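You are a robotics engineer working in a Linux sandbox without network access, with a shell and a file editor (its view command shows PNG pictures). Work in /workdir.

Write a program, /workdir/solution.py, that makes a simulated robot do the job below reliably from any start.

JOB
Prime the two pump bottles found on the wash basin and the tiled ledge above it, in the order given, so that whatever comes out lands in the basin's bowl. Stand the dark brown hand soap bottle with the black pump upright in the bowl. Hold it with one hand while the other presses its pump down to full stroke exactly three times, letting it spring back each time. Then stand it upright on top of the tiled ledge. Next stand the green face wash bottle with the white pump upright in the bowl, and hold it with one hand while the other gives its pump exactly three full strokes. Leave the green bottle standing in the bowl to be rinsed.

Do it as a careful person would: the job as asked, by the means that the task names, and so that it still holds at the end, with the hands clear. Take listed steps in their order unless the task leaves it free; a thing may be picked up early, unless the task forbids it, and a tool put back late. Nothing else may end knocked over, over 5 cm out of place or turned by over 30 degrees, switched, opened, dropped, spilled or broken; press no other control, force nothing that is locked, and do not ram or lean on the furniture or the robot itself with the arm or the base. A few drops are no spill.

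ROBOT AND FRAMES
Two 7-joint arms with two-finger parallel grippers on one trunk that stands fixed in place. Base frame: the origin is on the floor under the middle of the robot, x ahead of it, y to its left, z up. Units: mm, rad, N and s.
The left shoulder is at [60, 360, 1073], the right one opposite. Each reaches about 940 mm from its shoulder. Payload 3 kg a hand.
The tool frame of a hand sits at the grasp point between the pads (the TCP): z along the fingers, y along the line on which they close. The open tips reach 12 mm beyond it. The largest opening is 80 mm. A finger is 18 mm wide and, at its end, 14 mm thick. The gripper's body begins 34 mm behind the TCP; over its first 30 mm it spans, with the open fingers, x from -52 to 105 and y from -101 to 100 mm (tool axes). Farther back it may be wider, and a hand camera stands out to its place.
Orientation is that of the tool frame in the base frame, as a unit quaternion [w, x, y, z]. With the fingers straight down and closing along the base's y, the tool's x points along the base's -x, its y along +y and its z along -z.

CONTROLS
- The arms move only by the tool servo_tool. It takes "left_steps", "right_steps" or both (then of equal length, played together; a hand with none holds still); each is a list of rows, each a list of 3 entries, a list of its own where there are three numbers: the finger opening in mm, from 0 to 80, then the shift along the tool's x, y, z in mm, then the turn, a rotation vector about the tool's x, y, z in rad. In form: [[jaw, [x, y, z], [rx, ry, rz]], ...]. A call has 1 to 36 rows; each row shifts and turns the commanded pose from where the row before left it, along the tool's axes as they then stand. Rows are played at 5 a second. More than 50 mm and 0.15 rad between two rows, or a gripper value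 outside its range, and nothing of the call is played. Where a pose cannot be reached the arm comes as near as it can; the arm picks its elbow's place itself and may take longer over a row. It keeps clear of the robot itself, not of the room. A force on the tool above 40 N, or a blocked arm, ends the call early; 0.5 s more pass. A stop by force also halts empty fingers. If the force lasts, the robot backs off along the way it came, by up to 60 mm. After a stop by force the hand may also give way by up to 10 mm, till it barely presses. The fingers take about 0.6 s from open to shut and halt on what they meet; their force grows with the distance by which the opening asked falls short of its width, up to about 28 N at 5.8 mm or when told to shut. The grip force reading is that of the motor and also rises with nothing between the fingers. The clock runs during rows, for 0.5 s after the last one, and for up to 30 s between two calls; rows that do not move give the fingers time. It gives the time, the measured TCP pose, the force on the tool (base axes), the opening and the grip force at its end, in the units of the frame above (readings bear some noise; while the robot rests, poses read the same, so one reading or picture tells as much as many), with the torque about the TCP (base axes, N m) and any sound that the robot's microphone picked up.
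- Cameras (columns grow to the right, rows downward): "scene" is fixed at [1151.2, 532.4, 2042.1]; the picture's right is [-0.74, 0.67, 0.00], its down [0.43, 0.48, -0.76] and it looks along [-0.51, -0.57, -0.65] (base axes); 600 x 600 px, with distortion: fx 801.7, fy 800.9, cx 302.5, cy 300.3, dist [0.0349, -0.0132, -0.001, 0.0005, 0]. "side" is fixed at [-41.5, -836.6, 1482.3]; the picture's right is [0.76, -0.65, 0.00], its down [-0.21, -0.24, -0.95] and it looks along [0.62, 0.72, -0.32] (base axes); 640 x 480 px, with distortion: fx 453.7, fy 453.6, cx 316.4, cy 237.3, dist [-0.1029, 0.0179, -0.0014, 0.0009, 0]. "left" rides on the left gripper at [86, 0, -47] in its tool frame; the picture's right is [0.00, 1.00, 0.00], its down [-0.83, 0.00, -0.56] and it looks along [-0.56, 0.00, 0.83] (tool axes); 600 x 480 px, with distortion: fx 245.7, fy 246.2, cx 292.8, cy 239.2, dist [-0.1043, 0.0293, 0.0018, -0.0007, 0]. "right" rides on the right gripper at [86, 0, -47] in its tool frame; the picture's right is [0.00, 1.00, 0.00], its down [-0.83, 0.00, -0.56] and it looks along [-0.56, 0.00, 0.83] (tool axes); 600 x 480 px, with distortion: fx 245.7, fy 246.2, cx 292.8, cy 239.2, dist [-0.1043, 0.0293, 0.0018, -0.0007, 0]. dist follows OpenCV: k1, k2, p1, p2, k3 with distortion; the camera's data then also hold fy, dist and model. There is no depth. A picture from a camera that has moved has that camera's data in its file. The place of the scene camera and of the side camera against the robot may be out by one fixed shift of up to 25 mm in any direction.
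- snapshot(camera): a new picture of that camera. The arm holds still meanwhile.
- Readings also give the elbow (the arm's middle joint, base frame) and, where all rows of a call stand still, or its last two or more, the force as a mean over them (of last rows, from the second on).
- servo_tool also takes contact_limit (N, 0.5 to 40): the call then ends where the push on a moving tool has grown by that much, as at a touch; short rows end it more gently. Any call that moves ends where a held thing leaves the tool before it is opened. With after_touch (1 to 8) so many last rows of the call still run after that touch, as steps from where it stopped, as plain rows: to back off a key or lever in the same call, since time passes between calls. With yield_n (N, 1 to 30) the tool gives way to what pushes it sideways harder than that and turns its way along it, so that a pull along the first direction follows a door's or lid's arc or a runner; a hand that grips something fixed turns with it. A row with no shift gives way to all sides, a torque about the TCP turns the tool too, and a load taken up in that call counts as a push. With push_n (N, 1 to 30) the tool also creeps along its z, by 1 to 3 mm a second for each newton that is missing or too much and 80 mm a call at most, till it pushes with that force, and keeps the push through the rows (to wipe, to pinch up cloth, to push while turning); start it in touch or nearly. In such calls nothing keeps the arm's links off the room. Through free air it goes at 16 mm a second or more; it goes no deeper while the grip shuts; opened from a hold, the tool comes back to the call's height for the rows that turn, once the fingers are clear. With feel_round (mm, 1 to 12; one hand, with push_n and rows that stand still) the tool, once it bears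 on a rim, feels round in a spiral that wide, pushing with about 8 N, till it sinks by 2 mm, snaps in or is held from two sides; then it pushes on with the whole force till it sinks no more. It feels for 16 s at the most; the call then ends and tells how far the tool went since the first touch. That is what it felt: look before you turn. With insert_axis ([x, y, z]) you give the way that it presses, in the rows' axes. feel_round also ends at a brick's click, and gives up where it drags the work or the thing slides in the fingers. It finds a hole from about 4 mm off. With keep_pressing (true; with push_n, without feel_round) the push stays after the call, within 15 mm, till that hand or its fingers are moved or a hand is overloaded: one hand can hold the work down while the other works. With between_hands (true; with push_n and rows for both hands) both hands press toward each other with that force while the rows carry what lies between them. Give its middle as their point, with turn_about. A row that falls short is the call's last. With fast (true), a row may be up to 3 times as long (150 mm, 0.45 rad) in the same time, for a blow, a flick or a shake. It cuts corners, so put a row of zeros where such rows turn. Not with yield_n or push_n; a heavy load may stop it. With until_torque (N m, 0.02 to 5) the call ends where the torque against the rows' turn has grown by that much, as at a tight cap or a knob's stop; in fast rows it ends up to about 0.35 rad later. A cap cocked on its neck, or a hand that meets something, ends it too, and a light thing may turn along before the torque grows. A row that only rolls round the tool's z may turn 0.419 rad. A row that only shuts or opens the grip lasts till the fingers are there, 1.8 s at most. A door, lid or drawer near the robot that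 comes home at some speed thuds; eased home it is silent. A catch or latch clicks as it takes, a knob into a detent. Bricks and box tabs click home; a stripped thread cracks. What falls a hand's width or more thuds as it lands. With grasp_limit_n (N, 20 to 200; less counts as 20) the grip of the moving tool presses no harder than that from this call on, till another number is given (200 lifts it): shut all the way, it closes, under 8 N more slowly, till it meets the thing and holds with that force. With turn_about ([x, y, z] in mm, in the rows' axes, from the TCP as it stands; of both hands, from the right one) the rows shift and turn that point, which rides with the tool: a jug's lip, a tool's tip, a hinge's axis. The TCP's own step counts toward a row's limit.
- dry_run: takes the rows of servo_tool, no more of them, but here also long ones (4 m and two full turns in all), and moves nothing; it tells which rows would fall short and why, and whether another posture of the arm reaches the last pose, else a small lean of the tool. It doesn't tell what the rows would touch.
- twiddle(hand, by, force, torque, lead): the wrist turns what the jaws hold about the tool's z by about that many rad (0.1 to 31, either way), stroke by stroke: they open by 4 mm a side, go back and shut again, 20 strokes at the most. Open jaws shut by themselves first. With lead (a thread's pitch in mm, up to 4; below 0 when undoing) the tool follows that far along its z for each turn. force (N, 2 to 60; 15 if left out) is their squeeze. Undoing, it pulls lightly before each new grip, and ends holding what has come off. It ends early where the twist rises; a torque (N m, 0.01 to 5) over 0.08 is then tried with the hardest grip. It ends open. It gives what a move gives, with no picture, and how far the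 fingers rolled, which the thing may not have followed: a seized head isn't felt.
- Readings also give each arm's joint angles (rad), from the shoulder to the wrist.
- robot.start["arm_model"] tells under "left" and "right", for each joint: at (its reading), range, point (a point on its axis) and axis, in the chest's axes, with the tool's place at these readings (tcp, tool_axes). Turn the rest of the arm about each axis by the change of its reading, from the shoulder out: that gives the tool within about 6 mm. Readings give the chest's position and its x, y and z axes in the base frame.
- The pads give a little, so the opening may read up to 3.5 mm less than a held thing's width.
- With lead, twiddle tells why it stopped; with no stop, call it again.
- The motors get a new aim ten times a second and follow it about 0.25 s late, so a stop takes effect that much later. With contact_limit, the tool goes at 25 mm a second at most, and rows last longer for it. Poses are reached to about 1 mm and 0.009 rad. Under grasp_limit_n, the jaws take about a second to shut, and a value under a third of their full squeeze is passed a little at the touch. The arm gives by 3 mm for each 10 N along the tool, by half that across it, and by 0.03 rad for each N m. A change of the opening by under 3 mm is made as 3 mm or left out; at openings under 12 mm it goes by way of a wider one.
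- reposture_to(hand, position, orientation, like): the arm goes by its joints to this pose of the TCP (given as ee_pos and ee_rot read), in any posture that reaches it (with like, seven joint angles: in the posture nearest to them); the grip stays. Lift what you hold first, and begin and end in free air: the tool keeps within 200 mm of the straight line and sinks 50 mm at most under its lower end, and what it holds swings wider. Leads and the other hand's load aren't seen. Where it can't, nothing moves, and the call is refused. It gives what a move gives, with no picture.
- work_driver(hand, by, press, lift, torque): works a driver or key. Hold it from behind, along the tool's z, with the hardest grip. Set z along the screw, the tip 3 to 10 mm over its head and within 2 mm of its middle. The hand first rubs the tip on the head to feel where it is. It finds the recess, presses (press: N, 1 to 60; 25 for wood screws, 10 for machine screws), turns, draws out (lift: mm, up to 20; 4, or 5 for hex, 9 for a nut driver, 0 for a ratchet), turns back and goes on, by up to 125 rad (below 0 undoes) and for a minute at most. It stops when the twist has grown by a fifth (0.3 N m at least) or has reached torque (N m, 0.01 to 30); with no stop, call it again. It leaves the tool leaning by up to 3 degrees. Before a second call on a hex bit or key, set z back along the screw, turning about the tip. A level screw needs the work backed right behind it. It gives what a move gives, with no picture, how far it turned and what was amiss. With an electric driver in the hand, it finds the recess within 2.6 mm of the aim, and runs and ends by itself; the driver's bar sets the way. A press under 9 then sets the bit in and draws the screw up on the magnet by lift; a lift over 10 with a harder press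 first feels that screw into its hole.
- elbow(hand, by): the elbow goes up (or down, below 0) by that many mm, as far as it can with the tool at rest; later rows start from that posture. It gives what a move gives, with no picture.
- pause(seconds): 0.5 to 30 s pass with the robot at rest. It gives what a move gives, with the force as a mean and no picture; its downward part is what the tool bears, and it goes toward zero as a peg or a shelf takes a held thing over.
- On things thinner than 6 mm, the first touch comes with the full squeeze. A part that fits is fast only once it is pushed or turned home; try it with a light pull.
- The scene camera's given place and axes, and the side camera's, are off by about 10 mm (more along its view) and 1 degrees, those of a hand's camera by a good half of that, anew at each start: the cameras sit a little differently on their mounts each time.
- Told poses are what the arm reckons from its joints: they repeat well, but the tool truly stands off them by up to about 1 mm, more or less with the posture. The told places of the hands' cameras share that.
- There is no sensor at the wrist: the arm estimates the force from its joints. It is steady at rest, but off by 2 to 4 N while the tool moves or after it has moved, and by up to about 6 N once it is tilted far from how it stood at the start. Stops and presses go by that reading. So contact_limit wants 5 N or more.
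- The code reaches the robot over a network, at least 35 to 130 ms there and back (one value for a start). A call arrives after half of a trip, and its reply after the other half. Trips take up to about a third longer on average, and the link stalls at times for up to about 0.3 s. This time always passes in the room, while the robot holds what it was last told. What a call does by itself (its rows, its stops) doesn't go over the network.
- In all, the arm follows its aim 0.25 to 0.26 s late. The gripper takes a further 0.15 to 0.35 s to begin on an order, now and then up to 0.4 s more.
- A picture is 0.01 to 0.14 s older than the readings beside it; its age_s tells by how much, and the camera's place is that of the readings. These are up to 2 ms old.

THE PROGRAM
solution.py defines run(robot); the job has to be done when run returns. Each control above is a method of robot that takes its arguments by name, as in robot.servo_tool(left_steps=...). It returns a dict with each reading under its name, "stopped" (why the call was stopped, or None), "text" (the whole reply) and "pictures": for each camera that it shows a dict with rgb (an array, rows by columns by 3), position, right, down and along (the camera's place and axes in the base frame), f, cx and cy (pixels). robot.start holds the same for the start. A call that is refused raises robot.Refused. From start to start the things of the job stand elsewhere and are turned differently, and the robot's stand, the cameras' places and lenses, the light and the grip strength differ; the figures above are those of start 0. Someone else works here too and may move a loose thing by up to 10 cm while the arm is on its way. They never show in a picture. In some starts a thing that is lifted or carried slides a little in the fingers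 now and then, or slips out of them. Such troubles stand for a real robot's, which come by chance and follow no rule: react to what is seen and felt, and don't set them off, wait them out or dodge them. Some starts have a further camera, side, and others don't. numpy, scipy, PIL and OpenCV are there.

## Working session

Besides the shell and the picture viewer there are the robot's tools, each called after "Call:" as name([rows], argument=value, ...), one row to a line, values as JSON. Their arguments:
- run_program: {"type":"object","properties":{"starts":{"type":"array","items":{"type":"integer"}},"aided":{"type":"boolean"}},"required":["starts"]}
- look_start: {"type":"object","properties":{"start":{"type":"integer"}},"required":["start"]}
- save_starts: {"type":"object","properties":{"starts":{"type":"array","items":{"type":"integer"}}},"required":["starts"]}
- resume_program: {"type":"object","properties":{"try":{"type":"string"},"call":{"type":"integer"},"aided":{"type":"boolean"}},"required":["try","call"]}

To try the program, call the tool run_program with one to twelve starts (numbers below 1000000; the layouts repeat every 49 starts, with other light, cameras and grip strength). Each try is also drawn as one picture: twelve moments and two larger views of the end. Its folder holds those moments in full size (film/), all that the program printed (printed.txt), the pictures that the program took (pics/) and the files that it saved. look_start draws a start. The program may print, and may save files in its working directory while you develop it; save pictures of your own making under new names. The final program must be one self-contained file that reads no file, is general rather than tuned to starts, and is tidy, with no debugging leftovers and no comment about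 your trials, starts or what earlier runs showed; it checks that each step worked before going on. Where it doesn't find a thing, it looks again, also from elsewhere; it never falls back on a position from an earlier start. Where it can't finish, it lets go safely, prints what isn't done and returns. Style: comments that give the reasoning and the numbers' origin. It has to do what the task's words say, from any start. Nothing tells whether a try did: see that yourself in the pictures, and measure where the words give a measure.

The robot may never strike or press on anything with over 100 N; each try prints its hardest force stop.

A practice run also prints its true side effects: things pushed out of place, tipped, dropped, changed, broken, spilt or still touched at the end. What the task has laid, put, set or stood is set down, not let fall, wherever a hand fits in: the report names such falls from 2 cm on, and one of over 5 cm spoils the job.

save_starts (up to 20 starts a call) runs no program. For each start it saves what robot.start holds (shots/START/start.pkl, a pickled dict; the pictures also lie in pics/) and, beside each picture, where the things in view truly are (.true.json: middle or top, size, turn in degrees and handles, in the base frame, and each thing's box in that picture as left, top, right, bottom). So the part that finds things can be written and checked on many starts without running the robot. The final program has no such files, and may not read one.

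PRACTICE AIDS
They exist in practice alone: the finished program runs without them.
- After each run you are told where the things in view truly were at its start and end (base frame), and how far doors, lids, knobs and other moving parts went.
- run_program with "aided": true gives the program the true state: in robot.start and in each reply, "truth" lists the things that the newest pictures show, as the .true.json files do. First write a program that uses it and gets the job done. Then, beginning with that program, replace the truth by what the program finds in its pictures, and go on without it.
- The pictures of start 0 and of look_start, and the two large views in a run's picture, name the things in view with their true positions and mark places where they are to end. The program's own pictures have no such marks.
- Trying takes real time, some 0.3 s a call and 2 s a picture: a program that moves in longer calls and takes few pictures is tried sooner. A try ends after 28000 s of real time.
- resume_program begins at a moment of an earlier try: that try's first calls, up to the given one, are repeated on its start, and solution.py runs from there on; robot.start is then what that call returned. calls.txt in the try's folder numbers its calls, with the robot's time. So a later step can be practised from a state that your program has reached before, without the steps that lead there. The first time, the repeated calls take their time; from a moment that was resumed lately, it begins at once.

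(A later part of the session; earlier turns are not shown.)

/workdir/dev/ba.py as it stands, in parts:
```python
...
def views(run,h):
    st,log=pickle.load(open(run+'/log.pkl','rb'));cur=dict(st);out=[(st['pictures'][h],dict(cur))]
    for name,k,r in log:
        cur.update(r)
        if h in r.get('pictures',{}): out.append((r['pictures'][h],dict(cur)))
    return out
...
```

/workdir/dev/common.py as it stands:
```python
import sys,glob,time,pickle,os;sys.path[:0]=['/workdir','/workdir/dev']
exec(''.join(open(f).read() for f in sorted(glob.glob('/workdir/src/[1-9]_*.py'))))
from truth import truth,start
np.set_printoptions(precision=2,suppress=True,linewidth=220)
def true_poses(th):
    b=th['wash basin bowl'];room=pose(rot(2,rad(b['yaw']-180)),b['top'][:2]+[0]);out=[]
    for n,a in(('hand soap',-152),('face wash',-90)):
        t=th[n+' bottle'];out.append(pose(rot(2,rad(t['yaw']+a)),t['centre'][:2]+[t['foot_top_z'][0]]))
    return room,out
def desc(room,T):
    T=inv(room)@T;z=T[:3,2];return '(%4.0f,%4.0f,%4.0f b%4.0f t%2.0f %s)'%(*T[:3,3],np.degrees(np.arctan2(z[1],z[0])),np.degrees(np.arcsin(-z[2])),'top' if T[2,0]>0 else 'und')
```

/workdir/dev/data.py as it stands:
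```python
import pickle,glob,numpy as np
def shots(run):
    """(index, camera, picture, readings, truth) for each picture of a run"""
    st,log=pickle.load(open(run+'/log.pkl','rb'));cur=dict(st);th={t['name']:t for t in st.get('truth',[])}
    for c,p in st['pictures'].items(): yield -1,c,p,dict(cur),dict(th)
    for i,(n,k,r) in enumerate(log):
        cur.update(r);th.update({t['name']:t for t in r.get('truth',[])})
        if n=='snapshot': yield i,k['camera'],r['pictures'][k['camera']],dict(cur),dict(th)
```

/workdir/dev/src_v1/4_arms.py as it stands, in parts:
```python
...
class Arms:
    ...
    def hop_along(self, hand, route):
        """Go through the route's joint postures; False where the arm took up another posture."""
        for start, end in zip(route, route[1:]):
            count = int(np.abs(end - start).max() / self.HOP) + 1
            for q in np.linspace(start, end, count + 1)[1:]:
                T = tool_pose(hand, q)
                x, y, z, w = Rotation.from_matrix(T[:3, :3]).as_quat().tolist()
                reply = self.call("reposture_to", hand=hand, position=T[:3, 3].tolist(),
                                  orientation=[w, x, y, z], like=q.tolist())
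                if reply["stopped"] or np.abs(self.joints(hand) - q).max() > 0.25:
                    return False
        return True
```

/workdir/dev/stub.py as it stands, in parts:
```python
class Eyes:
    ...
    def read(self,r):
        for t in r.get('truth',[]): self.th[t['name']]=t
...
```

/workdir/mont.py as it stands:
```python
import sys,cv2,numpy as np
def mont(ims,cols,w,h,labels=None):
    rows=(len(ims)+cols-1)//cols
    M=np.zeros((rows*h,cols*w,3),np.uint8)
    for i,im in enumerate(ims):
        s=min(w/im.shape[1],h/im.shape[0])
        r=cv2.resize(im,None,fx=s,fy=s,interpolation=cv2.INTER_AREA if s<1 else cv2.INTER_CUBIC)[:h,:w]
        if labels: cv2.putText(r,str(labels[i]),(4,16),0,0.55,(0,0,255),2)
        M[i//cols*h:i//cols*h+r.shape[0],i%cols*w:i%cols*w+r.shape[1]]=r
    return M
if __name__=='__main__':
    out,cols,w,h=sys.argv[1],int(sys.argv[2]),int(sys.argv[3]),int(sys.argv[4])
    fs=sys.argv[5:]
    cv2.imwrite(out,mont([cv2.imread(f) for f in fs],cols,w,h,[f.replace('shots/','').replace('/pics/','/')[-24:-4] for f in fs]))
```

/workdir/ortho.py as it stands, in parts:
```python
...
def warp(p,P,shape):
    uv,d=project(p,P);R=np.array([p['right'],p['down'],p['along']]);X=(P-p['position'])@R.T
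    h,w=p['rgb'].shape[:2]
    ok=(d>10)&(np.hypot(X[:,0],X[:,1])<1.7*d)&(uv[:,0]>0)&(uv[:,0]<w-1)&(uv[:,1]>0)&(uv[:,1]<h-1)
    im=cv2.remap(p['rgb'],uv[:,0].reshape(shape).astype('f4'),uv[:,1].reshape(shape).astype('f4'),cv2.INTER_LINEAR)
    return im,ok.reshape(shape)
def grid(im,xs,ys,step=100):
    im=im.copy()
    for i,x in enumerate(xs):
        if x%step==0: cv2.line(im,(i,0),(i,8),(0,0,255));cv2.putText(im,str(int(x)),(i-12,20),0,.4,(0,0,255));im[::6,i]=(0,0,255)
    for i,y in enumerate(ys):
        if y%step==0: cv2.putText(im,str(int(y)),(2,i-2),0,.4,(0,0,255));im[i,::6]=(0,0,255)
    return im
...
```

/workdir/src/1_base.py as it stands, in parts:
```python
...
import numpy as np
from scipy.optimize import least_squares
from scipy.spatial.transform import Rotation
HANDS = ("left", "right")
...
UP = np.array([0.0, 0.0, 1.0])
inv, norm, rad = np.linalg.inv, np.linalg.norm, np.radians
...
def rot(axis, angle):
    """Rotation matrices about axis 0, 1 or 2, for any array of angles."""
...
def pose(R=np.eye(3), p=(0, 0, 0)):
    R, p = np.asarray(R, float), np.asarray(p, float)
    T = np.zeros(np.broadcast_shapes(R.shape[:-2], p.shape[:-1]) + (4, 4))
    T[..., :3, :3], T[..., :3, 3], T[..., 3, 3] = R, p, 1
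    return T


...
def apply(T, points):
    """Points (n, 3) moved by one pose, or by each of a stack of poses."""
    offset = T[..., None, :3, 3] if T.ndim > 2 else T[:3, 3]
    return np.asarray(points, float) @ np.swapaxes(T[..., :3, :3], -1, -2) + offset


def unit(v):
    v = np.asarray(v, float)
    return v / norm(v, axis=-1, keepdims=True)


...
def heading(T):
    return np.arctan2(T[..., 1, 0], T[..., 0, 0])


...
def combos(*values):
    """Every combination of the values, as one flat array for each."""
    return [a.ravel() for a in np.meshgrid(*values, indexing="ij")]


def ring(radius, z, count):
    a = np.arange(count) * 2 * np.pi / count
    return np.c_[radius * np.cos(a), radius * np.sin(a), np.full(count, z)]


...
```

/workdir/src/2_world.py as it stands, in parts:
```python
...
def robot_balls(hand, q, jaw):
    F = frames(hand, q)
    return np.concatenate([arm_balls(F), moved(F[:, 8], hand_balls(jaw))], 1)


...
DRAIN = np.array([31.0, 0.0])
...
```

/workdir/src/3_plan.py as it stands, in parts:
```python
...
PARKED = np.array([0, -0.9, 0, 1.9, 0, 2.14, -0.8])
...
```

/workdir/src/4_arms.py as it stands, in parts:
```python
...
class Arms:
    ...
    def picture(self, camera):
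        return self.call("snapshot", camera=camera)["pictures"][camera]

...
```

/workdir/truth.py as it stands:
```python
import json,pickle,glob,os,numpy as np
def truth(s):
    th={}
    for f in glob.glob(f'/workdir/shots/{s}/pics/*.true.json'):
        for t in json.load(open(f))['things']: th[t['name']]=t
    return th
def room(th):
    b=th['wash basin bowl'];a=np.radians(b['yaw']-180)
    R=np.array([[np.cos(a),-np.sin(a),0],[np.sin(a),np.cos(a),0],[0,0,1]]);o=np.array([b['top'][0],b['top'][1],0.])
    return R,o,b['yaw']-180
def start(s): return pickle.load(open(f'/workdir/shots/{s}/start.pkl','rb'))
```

View /workdir/view/a.png

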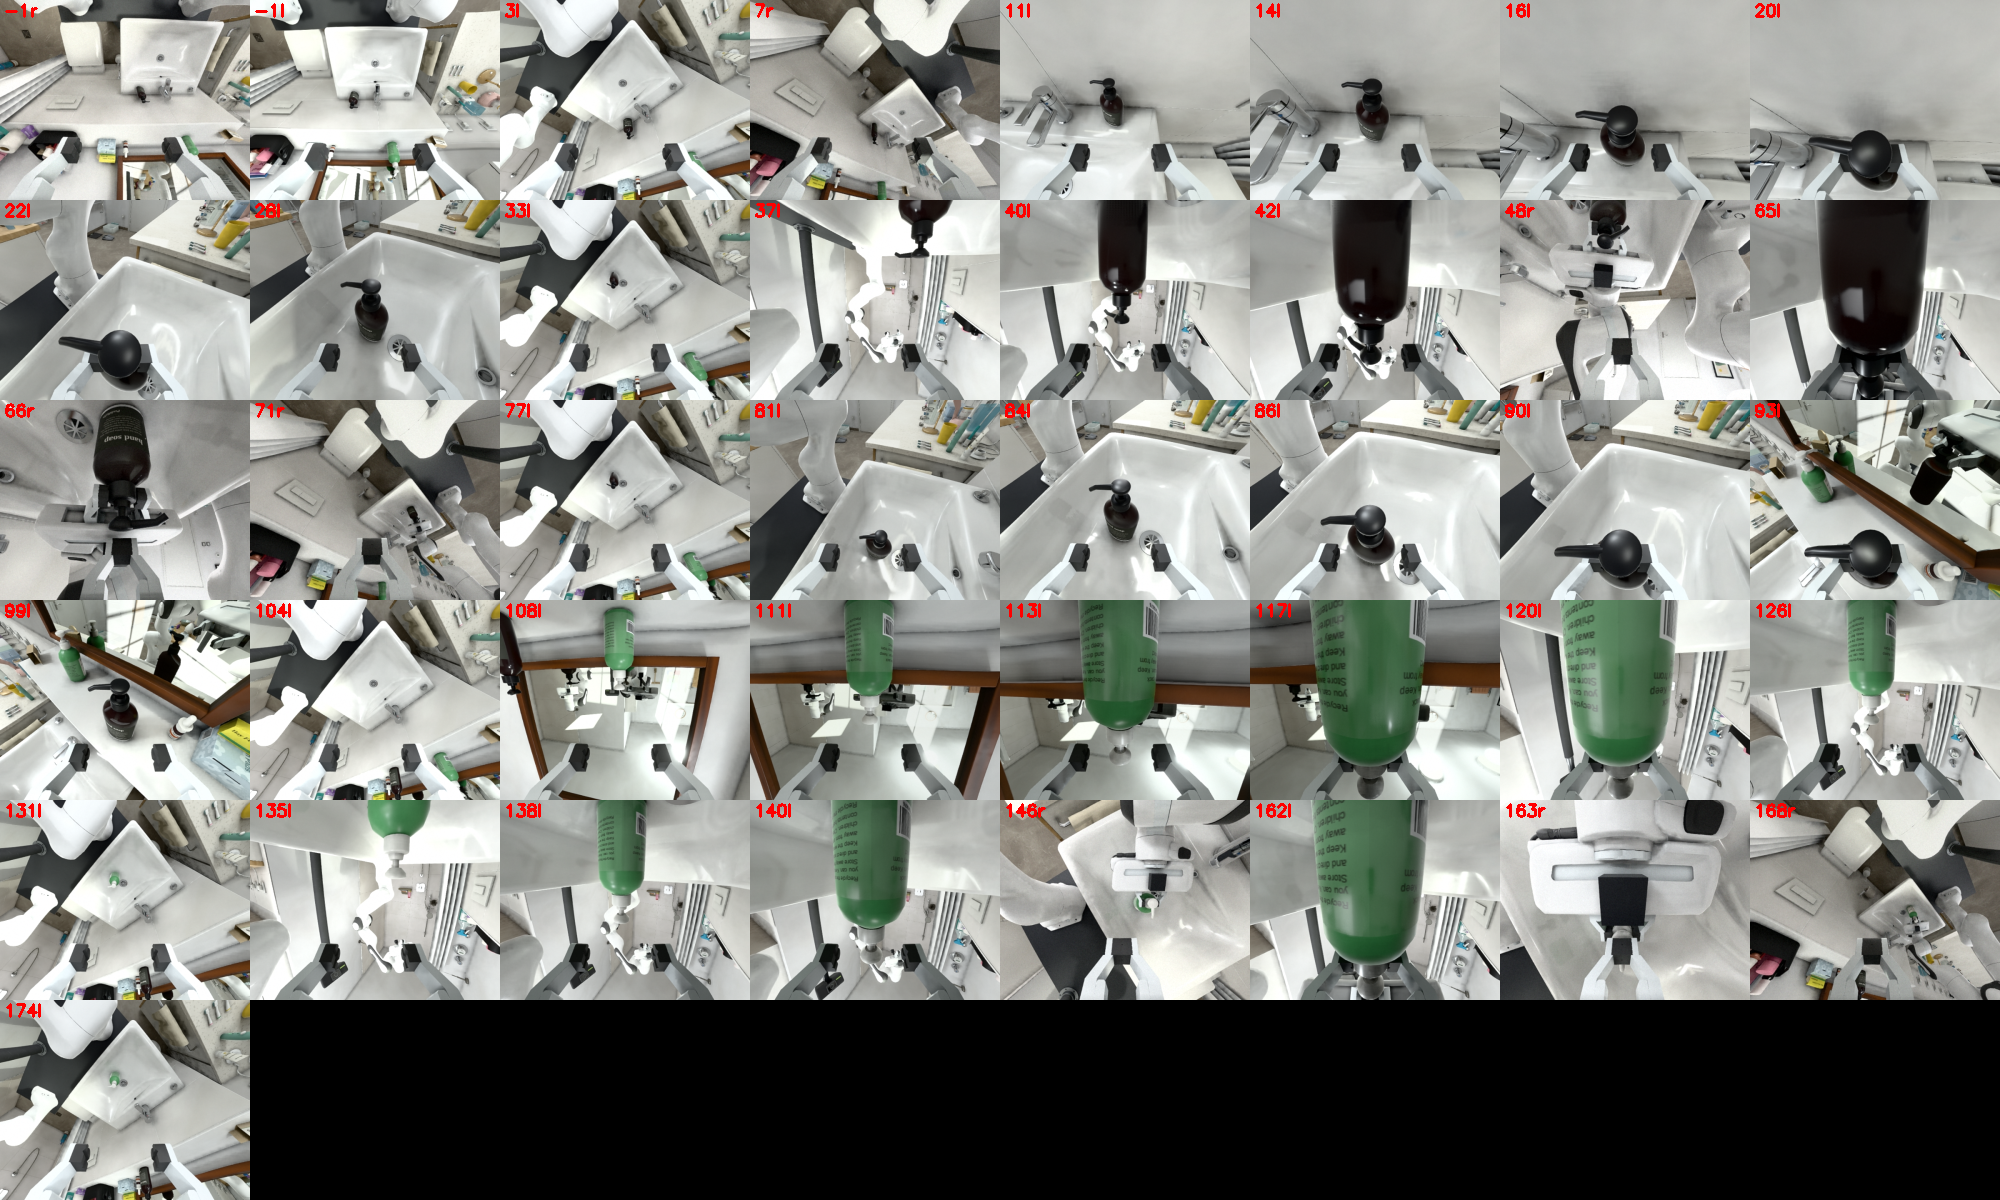

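```bash
cd /workdir && cat > dev/o2.py <<'E'
import sys;sys.path[:0]=['/workdir']
from ortho import *
out=[]
for kind,val,A,B,cams in(('z',875,np.arange(700,-500,-1),np.arange(320,-320,-1),('left','right')),('u',460,np.arange(700,-500,-1),np.arange(1500,1180,-1),('left','right'))):
    a,b=np.meshgrid(A,B);P=np.c_[b.ravel(),a.ravel(),np.full(a.size,val)] if kind=='z' else np.c_[np.full(a.size,val),a.ravel(),b.ravel()]
    S=[]
    for s in range(49):
        st=start(s);R,o,_=room(truth(s))
        for c in cams:
            im,ok=warp(st['pictures'][c],P@R.T+o,a.shape);im=np.maximum(im,1);im[~ok]=0;S.append(im)
    S=np.array(S);S.sort(0);n=(S==0).sum(0);m=np.take_along_axis(S,np.minimum((n+len(S))//2,len(S)-1)[None],0)[0]
    out.append(grid(np.ascontiguousarray(m[...,::-1]),A,B))
cv2.imwrite('view/a.png',cv2.resize(np.vstack(out),None,fx=1.5,fy=1.5,interpolation=cv2.INTER_CUBIC))
E
python3 dev/o2.py
```

```text
(no output)
```

View /workdir/view/a.png

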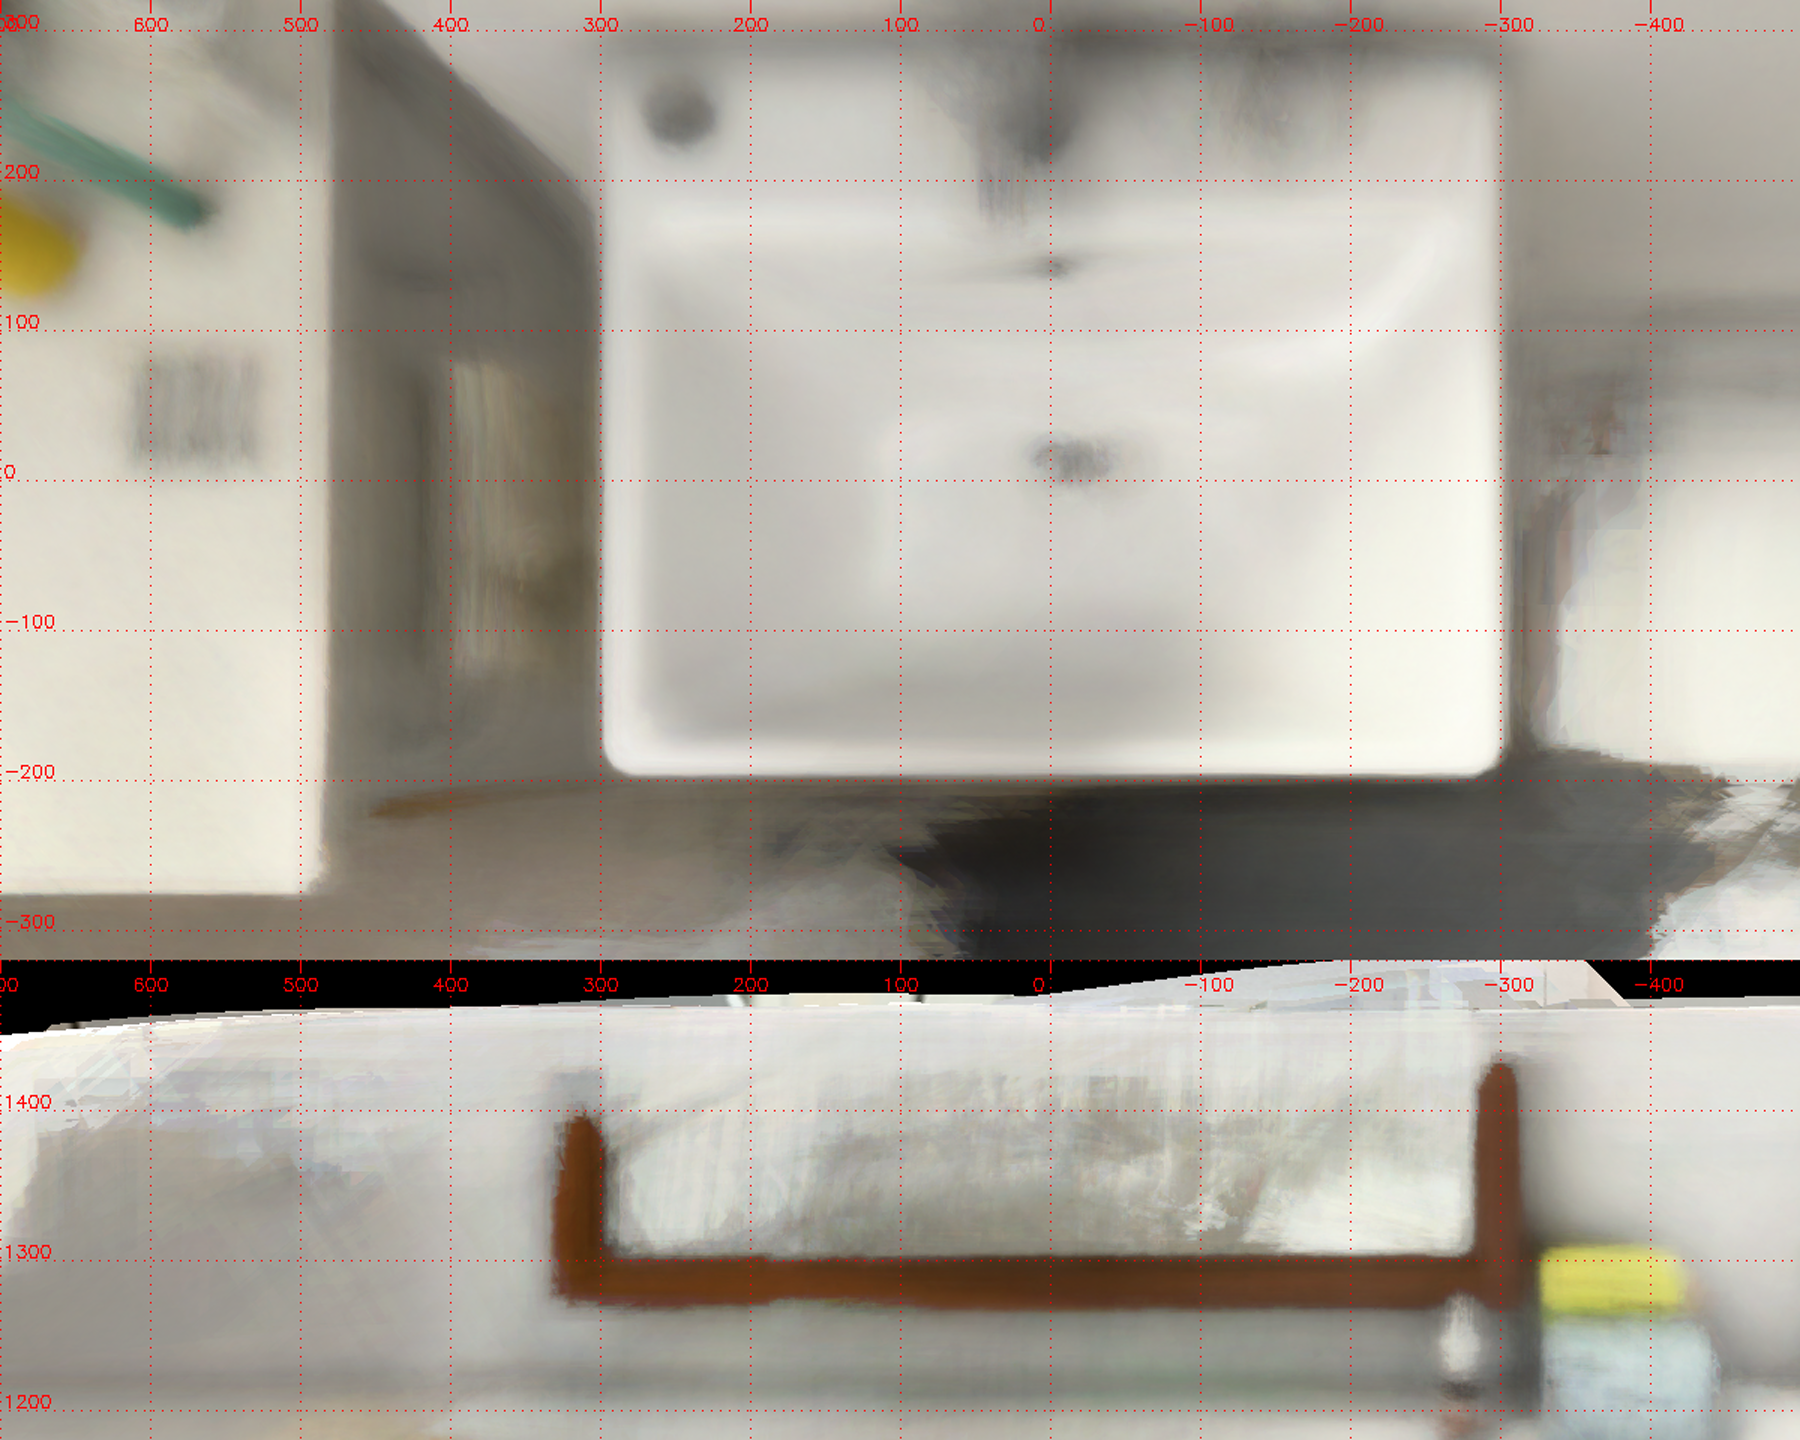

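```bash
cd /workdir && cat > src/5_a_room.py <<'E'

# ------------------------------------------------- cameras, and finding the room

class View:
    """One picture and its camera.  robot is the balls that covered the robot at that time."""

    def __init__(self, camera, picture, robot):
        self.camera, self.robot = camera, robot
        u, _, vt = np.linalg.svd(np.c_[picture["right"], picture["down"], picture["along"]])
        self.told = self.pose = pose(u @ vt, picture["position"])
        self.focal = np.array([picture["f"], picture.get("fy", picture["f"])])
        self.centre = np.array([picture["cx"], picture["cy"]])
        self.dist = np.array(picture.get("dist", np.zeros(5)), float)
        # Most of a bathroom is white, so its brighter pixels set the white balance.
        rgb = cv2.GaussianBlur(picture["rgb"].astype("f4"), (0, 0), 0.7)
        some = rgb[::4, ::4].reshape(-1, 3)
        self.rgb = rgb / np.median(some[some.sum(1) >= np.median(some.sum(1))], 0)
        self.grey = self.rgb.mean(2)
        self.size = np.array(self.grey.shape[::-1])

    def correct(self, error):
        """error is the camera's shift (mm) and turn (rad) on its mount, in its own axes."""
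        self.pose = self.told @ pose(Rotation.from_rotvec(error[3:]).as_matrix(), error[:3])

    def pixels(self, points):
        """Where points fall in the picture; those behind the camera fall far outside."""
        P = (points - self.pose[:3, 3]) @ self.pose[:3, :3]
        depth = np.maximum(P[..., 2], 0.3 * norm(P, axis=-1))
        x, y, (k1, k2, p1, p2, k3) = P[..., 0] / depth, P[..., 1] / depth, self.dist
        r = np.minimum(x * x + y * y, 4)
        gain = 1 + r * (k1 + r * (k2 + r * k3)) + 1e3 * (P[..., 2] < 0)
        bent = np.stack([x * gain + 2 * p1 * x * y + p2 * (r + 2 * x * x),
                         y * gain + 2 * p2 * x * y + p1 * (r + 2 * y * y)], -1)
        return bent * self.focal + self.centre

    def shows(self, pixels):
        return np.all((pixels > 1) & (pixels < self.size - 2), -1)

    def sample(self, image, pixels):
        """The image's values at the pixels, and nan outside the picture."""
        values = map_coordinates(image, np.moveaxis(pixels[..., ::-1], -1, 0), order=1)
        return np.where(self.shows(pixels), values, np.nan)


def edge(start, end, dark_side, count):
    """Marks along a straight edge: rows of place, direction, and the way to its darker side."""
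    return np.stack(np.broadcast_arrays(np.linspace(start, end, count), unit(np.subtract(end, start)), dark_side), 1)


DRAIN_MARKS = np.stack([ring(32, 767, 12) + (*DRAIN, 0), np.cross(UP, ring(1, 0, 12)), -ring(1, 0, 12)], 1)
# Edges that stand out against what lies behind them, in the room frame.
MARKS = np.concatenate([
    DRAIN_MARKS,
    edge((-197, -270, 875), (-197, 270, 875), (-1, 0, 0), 16),      # the basin's front and sides
    edge((-170, 298, 875), (250, 298, 875), (0, 1, 0), 13),
    edge((-170, -302, 875), (250, -302, 875), (0, -1, 0), 13),
    edge((-260, 480, 875), (200, 480, 875), (0, -1, 0), 8),         # the counter's end and front
    edge((-277, 500, 875), (-277, 800, 875), (-1, 0, 0), 6),
    edge((460, -240, 1269), (460, 290, 1269), (0, 0, 1), 14)])      # the mirror frame's lower edge
# The middles of the dark pads as a hand's camera sees them with the jaws wide open, in the tool frame.
PADS = np.array([(1.2, -44, 2.7), (1.2, 44, 2.7)])
# How far the cameras may be off: the task's figures, with the fixed cameras' 25 mm shift added in.
HAND_CAMERA_ERROR = np.array([3, 3, 6, 0.007, 0.007, 0.007])
FIXED_CAMERA_ERROR = np.array([18, 18, 25, 0.015, 0.015, 0.015])


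def contrast(view, rooms, marks):
    """For each room pose, by how much the marks are darker on their dark side; no one mark counts much."""
    light, dark = (view.sample(view.grey, view.pixels(apply(rooms, marks[:, 0] + mm * marks[:, 2]))) for mm in (-16, 16))
    return np.nansum(np.clip(light - dark, -0.2, 0.2), -1)


def rough_room(views):
    """Try every place within reach as the drain, then every turn of the room about the best ones."""
    x, y = combos(np.arange(150, 900, 10), np.arange(-750, 751, 10))
    drains, to_middle = np.c_[x, y, 0 * x], pose(p=(*-DRAIN, 0))
    best = np.argsort(-sum(contrast(view, pose(p=drains) @ to_middle, DRAIN_MARKS) for view in views))[:400]
    which, turn = combos(best, rad(np.arange(-90, 91, 3)))
    rooms = pose(rot(2, turn), drains[which]) @ to_middle
    return rooms[np.argmax(sum(contrast(view, rooms, MARKS) for view in views))]


def match_marks(view, room, reach):
    """The marks that show an edge within reach pixels: their places, and the edges' pixels and normals."""
    place, along, dark = (view.pixels(apply(room, MARKS[:, 0] + offset)) for offset in (0, MARKS[:, 1], MARKS[:, 2]))
    along = unit(along - place + 1e-9)
    normal = along[:, ::-1] * (1, -1)
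    normal *= np.sign(((dark - place) * normal).sum(1, keepdims=True))
    steps = np.arange(-reach - 1, reach + 1.1, 0.25)
    profile = sum(view.sample(view.grey, (place + side * along)[:, None] + steps[:, None] * normal[:, None])
                  for side in (-1.5, 0, 1.5)) / 3
    drop, steps = np.nan_to_num(profile[:, :-8] - profile[:, 8:]), steps[4:-4]
    best = np.argmax(drop * (1 - 0.3 * (steps / reach) ** 2), 1)
    found = (drop[np.arange(len(best)), best] > 0.05) & (np.abs(steps[best]) < reach)
    return MARKS[found, 0], (place + steps[best, None] * normal)[found], normal[found]


def find_pads(views):
    """Pixels of the two pads, or nan.  The lightest of several pictures has the fewest dark things behind them."""
    grey, found = np.max([view.grey for view in views], 0), np.full((2, 2), np.nan)
    _, _, stats, middles = cv2.connectedComponentsWithStats(
        cv2.morphologyEx((grey < 0.45).astype("u1"), cv2.MORPH_OPEN, np.ones((7, 7))))
    for i, expected in enumerate(views[0].centre + [(-128, 112), (128, 112)]):
        k = np.argmin(norm(middles - expected, axis=1))
        if norm(middles[k] - expected) < 25 and 1200 < stats[k, cv2.CC_STAT_AREA] < 3000:
            found[i] = middles[k]
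    return found


def fit_room(views, room, pads):
    """Fit the room's pose and all cameras' errors to the marks, and to pads: (view, points, pixels) each.

    The pads tie a hand's camera to its tool; the room's known heights then give the camera's tilt.
    Returns the room, the errors by camera, and the most marks that agree in any one view.
    """
    cameras = sorted({view.camera for view in views})
    scale = np.array([HAND_CAMERA_ERROR if camera in HANDS else FIXED_CAMERA_ERROR for camera in cameras])

    def unpack(x):
        errors = dict(zip(cameras, x[3:].reshape(-1, 6) * scale))
        for view in views:
            view.correct(errors[view.camera])
        return room @ pose(rot(2, x[2] / 30), (10 * x[0], 10 * x[1], 0)), errors

    def misses(x, matches):
        at = unpack(x)[0]
        return [((view.pixels(apply(at, marks)) - seen) * normal).sum(1) for view, (marks, seen, normal) in zip(views, matches)]

    def residuals(x, matches, soft):
        miss = np.concatenate(misses(x, matches))
        return np.concatenate([np.sign(miss) * soft * np.sqrt(np.log1p((miss / soft) ** 2)), x[3:],
                               *(np.nan_to_num(view.pixels(points) - seen).ravel() for view, points, seen in pads)])

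    x = np.zeros(3 + scale.size)
    for reach in (1, 0.6, 0.3, 0.15, 0.15):
        at = unpack(x)[0]
        matches = [match_marks(view, at, max(2.5, reach * (10 if view.camera in HANDS else view.focal[0] / 22))) for view in views]
        x = least_squares(residuals, x, args=(matches, 4 * reach), max_nfev=12).x
    return *unpack(x), max(np.sum(np.abs(miss) < 1.2) for miss in misses(x, matches))
E
sed -i 's/^from scipy.optimize import least_squares/from scipy.ndimage import map_coordinates\nfrom scipy.optimize import least_squares, minimize/' src/1_base.py
cat > dev/v1.py <<'E'
exec(open('/workdir/dev/common.py').read())
from data import shots
def tool_of(st,h):
    w,x,y,z=st[h+'_ee_rot'];return pose(Rotation.from_quat([x,y,z,w]).as_matrix(),st[h+'_ee_pos'])
def mk(c,p,st): 
    v=View(c,p,np.concatenate([robot_balls(h,st[h+'_joint angles'],st[h+'_opening'])[0] for h in HANDS]));v.tool=tool_of(st,c) if c in HANDS else None;return v
def padlist(V): return [(W[0],apply(W[0].tool,PADS),find_pads(W)) for W in ([v for v in V if v.camera==h] for h in HANDS)]
def err(room,true): D=inv(true)@room;return np.r_[apply(D,(240,-150,0))[:2]-(240,-150),np.degrees(heading(D))]
def first_views(run):
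    V=[];seen=set()
    for i,c,p,st,th in shots(run):
        if i<0: V.append(mk(c,p,st));true=true_poses(th)[0]
        elif c in HANDS and c not in seen and np.abs(st[c+'_joint angles']-PARKED).max()<.45 and st[c+'_opening']>78: V.append(mk(c,p,st));seen.add(c)
    return V,true
if __name__=='__main__':
  E=[]
  for s in range(52):
    st=start(s);true=true_poses(truth(s))[0];V=[mk(c,p,st) for c,p in st['pictures'].items()];t=time.time()
    r0=rough_room([v for v in V if v.camera in HANDS]);t1=time.time();P=padlist(V);r,errs,n=fit_room(V,r0,P)
    E.append(err(r,true));print(s,err(r0,true),E[-1],n,[int(np.isfinite(p[2]).sum()//2) for p in P],'%.1f %.1f'%(t1-t,time.time()-t1),errs['scene']*[1,1,1,57,57,57],flush=True)
  print(np.mean(E,0),np.std(E,0))
E
OMP_NUM_THREADS=1 python3 dev/v1.py
```

```text
0 [11.43 14.14  0.  ] [1.35 7.73 0.16] 69 [2, 1] 1.4 0.7 [ -3.25  -9.39 -14.48   0.85  -0.16  -0.36]
1 [ 9.  5. -0.] [-0.35 -5.44 -0.46] 67 [0, 0] 1.2 0.6 [27.92 -9.78 40.01 -0.65  0.84  0.7 ]
2 [-1. -5.  0.] [-3.98  3.5   0.41] 60 [1, 1] 1.2 0.6 [  9.36 -11.33  -7.37   0.55  -0.79   1.2 ]
3 [ 9.  5. -0.] [-0.78  2.35 -0.26] 69 [2, 2] 1.2 0.7 [17.95 -5.93 37.58 -0.02 -0.55  0.04]
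4 [-1. 15. -0.] [-3.14  4.46  0.1 ] 65 [1, 1] 1.1 0.7 [ 17.84  -4.73 -10.58   0.92   0.11  -0.49]
5 [-9.79  7.07  0.  ] [-4.13  9.6   0.46] 71 [1, 1] 1.2 0.7 [  6.75 -22.83  36.21  -1.28  -0.6   -0.46]
6 [-1. -5.  0.] [1.83 2.9  0.06] 69 [2, 1] 1.1 0.6 [ -6.15 -14.11   3.01   0.1    1.32   1.03]
7 [19.  5.  0.] [ 2.69  4.95 -0.24] 68 [0, 1] 1.3 0.7 [ 18.61 -33.58  24.7   -0.98  -0.58   1.31]
8 [-1.  5. -0.] [-0.58  5.28  0.35] 71 [1, 1] 1.2 0.6 [ 18.61 -14.28 -21.18  -0.15  -0.3    1.5 ]
9 [ 9. -5. -0.] [-1.43  0.2  -0.11] 65 [1, 0] 1.2 0.6 [ -8.81   9.36 -17.21  -0.34  -0.02  -0.13]
10 [ 9. -5. -0.] [ 1.8  -0.53  0.17] 71 [2, 0] 1.2 0.6 [-12.66  -4.98   4.31   0.72   0.18   0.01]
11 [ 9. -5.  0.] [2.54 2.04 0.05] 72 [1, 1] 1.2 0.7 [ -7.18 -12.15   4.76  -0.29  -0.49  -0.56]
12 [-1.  5. -0.] [-7.02  2.95  0.15] 62 [0, 1] 1.1 0.7 [30.28 13.    0.12 -0.67  0.07  0.83]
13 [9. 5. 0.] [-0.16  2.47 -0.48] 72 [1, 2] 1.3 0.7 [  5.8  -21.28  -3.91   1.95  -0.42   0.23]
14 [12.13  6.36  0.  ] [-0.76  6.43  0.24] 73 [2, 2] 1.3 0.6 [  3.6  -19.78   0.84  -0.28  -0.02  -0.25]
15 [ 9. -5. -0.] [ 0.57 -0.01 -0.11] 73 [2, 1] 1.3 0.7 [-4.44  2.31 -2.03  0.62  0.07 -1.82]
16 [9. 5. 0.] [ 4.72 -0.68 -0.59] 66 [0, 1] 1.2 0.7 [ 0.26  0.3   3.18 -0.35  0.19  0.42]
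17 [-1.  5. -0.] [1.36 2.71 0.23] 67 [1, 0] 1.3 0.6 [ 5.72 -1.14 -6.39  0.58 -0.12  0.54]
18 [19.  5. -0.] [1.22 4.93 0.35] 69 [2, 2] 1.2 0.6 [-10.03 -11.87 -17.01   0.01  -0.47  -0.59]
19 [ 9. -5.  0.] [ 2.46  1.18 -0.23] 71 [2, 2] 1.2 0.6 [ 13.35  -3.07 -19.47   0.06   0.17   1.72]
20 [9. 5. 0.] [-0.1  -0.39 -0.06] 69 [0, 2] 1.1 0.6 [ -9.76  -3.55 -25.22   0.03  -0.17  -0.76]
21 [-1. 15.  0.] [-6.28  4.41 -0.03] 60 [0, 0] 1.1 0.7 [ -1.28   6.91 -19.1   -1.75   0.73  -1.  ]
22 [-1. -5. -0.] [-0.53  1.11 -0.2 ] 65 [1, 2] 1.2 0.5 [-9.06 -8.81 -7.11 -0.75  0.23 -0.16]
23 [-2.72  7.07  0.  ] [-1.3  10.39  0.12] 69 [1, 1] 1.1 0.6 [-0.88 -6.81 16.17  0.7   0.65 -0.69]
24 [-11.  15.  -0.] [-4.5   0.2  -0.05] 67 [1, 0] 1.1 0.6 [  5.81 -10.43   1.19  -0.88   0.1    0.03]
25 [-2.72  0.    0.  ] [-4.68  4.6   0.38] 70 [2, 1] 1.0 0.6 [ 12.82  -9.43 -17.65   0.18  -0.58  -1.05]
26 [ 9. 15. -0.] [0.87 5.69 0.21] 70 [2, 1] 1.0 0.6 [  0.81  -7.36 -17.84   0.25   0.68  -0.23]
27 [ 9. -5. -0.] [ 0.94 -0.89 -0.24] 68 [0, 2] 1.2 0.5 [  8.55  -4.59 -18.61  -0.48   0.58  -0.36]
28 [ 9.  5. -0.] [ 0.82  2.42 -0.37] 65 [0, 1] 1.1 0.6 [10.33 -7.24 -5.4   0.23 -1.11 -0.3 ]
29 [ 9. 15. -0.] [ 4.38 -0.11 -0.14] 61 [1, 1] 1.0 0.6 [  1.1  -16.69   0.84   0.47   0.1    0.9 ]
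30 [ 9. -5.  0.] [ 1.81  1.85 -0.14] 62 [0, 1] 1.0 0.6 [ 8.29 -9.7  -4.26 -0.95  0.11  0.08]
31 [-1.  5. -0.] [-2.06  4.2   0.36] 63 [0, 2] 1.2 0.6 [ 17.77  -2.75 -11.96   1.18   0.24  -0.02]
32 [ 9.  5. -0.] [ 9.79 -1.78  0.14] 71 [1, 0] 1.2 0.6 [-10.28 -15.87  -5.93  -0.     1.07  -0.12]
33 [ 9.  5. -0.] [-0.16 -2.07 -0.58] 69 [1, 1] 1.1 0.5 [-5.51 -0.87 -3.48 -0.4  -0.8  -0.96]
34 [9. 5. 0.] [ 2.08  3.29 -0.02] 60 [0, 1] 1.1 0.6 [  4.55  -4.63 -24.64   0.67   0.69  -0.22]
35 [-1. -5.  0.] [-8.5  -2.1  -0.06] 64 [0, 0] 1.1 0.7 [ -7.2  -19.58  -0.48  -0.22   0.74   0.76]
36 [-1.  5. -0.] [-4.39  7.8   0.07] 66 [0, 1] 1.2 0.6 [ 7.28 -5.89 -3.15 -0.42 -0.15 -0.07]
37 [-1.  5.  0.] [ 1.11  1.66 -0.11] 68 [1, 2] 1.2 0.6 [ 11.02 -21.41 -10.94   0.2   -0.69  -0.95]
38 [ 5.06 -0.71  0.  ] [-1.77  6.95  0.05] 72 [2, 1] 1.2 0.6 [-7.   -5.46  6.69 -0.25  0.02  0.35]
39 [-1.  5. -0.] [3.95 3.58 0.16] 70 [0, 1] 1.1 0.6 [ -8.22 -13.3    8.42  -0.42   1.04  -0.13]
40 [ 9.  5. -0.] [2.05 4.83 0.18] 61 [1, 1] 1.2 0.6 [ -6.47  -4.15 -29.46  -0.21   0.02   0.32]
41 [-1.  5. -0.] [0.06 3.65 0.04] 58 [0, 1] 1.1 0.6 [  6.72  -7.87 -32.56  -0.36  -0.16  -1.13]
42 [ 9.  5. -0.] [ 2.2  -9.64 -0.34] 59 [1, 0] 1.1 0.6 [  6.59 -24.15  20.28  -0.32  -0.44   0.14]
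43 [ 5.06 -0.71  0.  ] [-3.65  1.5  -0.24] 71 [2, 0] 1.2 0.6 [ -7.39 -18.53   8.65  -0.58   0.48   0.89]
44 [-1.  5.  0.] [-2.07  3.93 -0.16] 69 [0, 2] 1.2 0.6 [ -0.97 -15.55 -11.69   0.7    0.08  -0.48]
45 [ 9. -5.  0.] [ 2.86  2.35 -0.04] 67 [1, 1] 1.1 0.6 [ 7.63 -8.88 -8.82  0.02 -0.13  0.18]
46 [ 9.  5. -0.] [5.19 4.94 0.08] 67 [0, 1] 1.2 0.5 [ -0.16 -14.07 -20.07  -0.14  -0.17  -0.13]
47 [ 9. -5.  0.] [ 3.09  0.33 -0.06] 71 [1, 1] 1.1 0.6 [16.38 -6.77 21.66 -0.25  0.25  0.6 ]
48 [-1. -5.  0.] [ 0.06  0.18 -0.53] 63 [0, 1] 1.2 0.6 [ -5.02  -9.39 -30.19  -0.2   -0.32   0.7 ]
49 [4.36 7.07 0.  ] [-3.5   5.36  0.13] 70 [2, 1] 1.2 0.6 [ -1.89   1.18 -13.26   0.55  -0.63  -0.73]
50 [ 9.  5. -0.] [-1.31 -1.76 -0.37] 69 [1, 0] 1.2 0.7 [ 4.55  5.55 13.08  0.02 -0.76  0.03]
51 [-1. -5.  0.] [-8.98  2.86  0.39] 65 [0, 0] 1.2 0.6 [ -3.49 -14.05 -18.98  -0.7    0.5    0.  ]
[-0.28  2.43 -0.02] [3.5  3.51 0.26]
```

```bash
cd /workdir && cat > dev/v2.py <<'E'
exec(open('/workdir/dev/v1.py').read().split("if __name__")[0])
from mont import mont
ims=[]
for run in sorted(glob.glob('runs/013*')):
    V,true=first_views(run);P=padlist(V)
    r,errs,n=fit_room(V,true,P);print(run,len(V),err(r,true),[int(np.isfinite(p[2]).sum()//2) for p in P],errs['left']*[1,1,1,57,57,57],errs['right']*[1,1,1,57,57,57])
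    for h in HANDS:
        W=[v for v in V if v.camera==h];g=np.max([v.rgb for v in W],0)
        ims.append(np.clip(np.hstack([g[295:410,110:230],g[295:410,360:480]])[...,::-1]*200,0,255).astype('u1'))
cv2.imwrite('view/a.png',mont(ims,4,480,230))
E
OMP_NUM_THREADS=1 python3 dev/v2.py
```

```text
runs/013_start103 6 [-3.25  4.46 -0.07] [2, 2] [ 2.1  -6.14 -5.09 -0.13  0.2  -0.2 ] [ 1.41  2.95  8.78 -0.02  0.15 -0.09]
runs/013_start105 6 [0.64 2.72 0.11] [1, 2] [ 2.19 -3.55 -3.96 -0.79  0.46 -0.12] [ 0.36 -0.83  2.59  0.6   0.75 -0.2 ]
runs/013_start107 6 [-1.51  2.16 -0.14] [1, 2] [ 9.19  2.28 -4.76 -0.3   0.25 -0.43] [ 0.48 -0.89 -3.12 -0.2   0.02  0.07]
runs/013_start111 6 [0.3  3.16 0.01] [2, 2] [-2.01  1.4  -0.64  0.14  0.51 -0.01] [-1.92  2.17  9.69  0.3   0.2  -0.24]
runs/013_start117 6 [0.4  4.48 0.48] [1, 2] [ 1.94  1.47 -5.02 -0.07  0.34 -0.57] [-1.83 -0.5  11.89  0.71 -0.15 -0.52]
runs/013_start121 6 [-2.09  5.15  0.32] [2, 2] [-0.8  -0.51  5.25 -0.04  0.35  0.49] [-2.6   0.32  6.89  0.43  0.76 -0.52]
runs/013_start126 6 [0.57 1.2  0.11] [1, 2] [-9.59  1.47 -0.45 -0.03  0.81  0.29] [ 5.29  1.94  3.2   0.27 -0.62 -0.3 ]
runs/013_start128 6 [-0.92  1.09  0.24] [2, 2] [-0.85 -4.05 -2.05 -0.16 -0.22 -0.09] [-1.3   2.2   1.47  0.23  0.45  0.34]
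runs/013_start132 6 [1.17 2.76 0.05] [1, 2] [-2.76 -1.76 -2.29  0.24 -0.51  0.05] [ 2.76  3.16  7.4  -0.12  0.47 -0.23]
runs/013_start138 6 [0.06 2.35 0.09] [2, 2] [ 4.46 -0.2  -0.86 -0.17 -0.19 -0.16] [ 2.03  4.46 14.9   0.46 -0.05  0.05]
runs/013_start146 6 [-0.21  1.1  -0.11] [2, 2] [ 3.45 -3.04  5.65  0.49  0.17 -0.02] [ 1.6   1.78 -3.04 -0.61 -0.29  0.81]
runs/013_start99 6 [-1.1   1.26 -0.11] [1, 2] [ 0.3  -5.77  6.33  0.21  0.31 -0.19] [-0.17 -1.13  1.65  0.12  0.2  -0.06]
```

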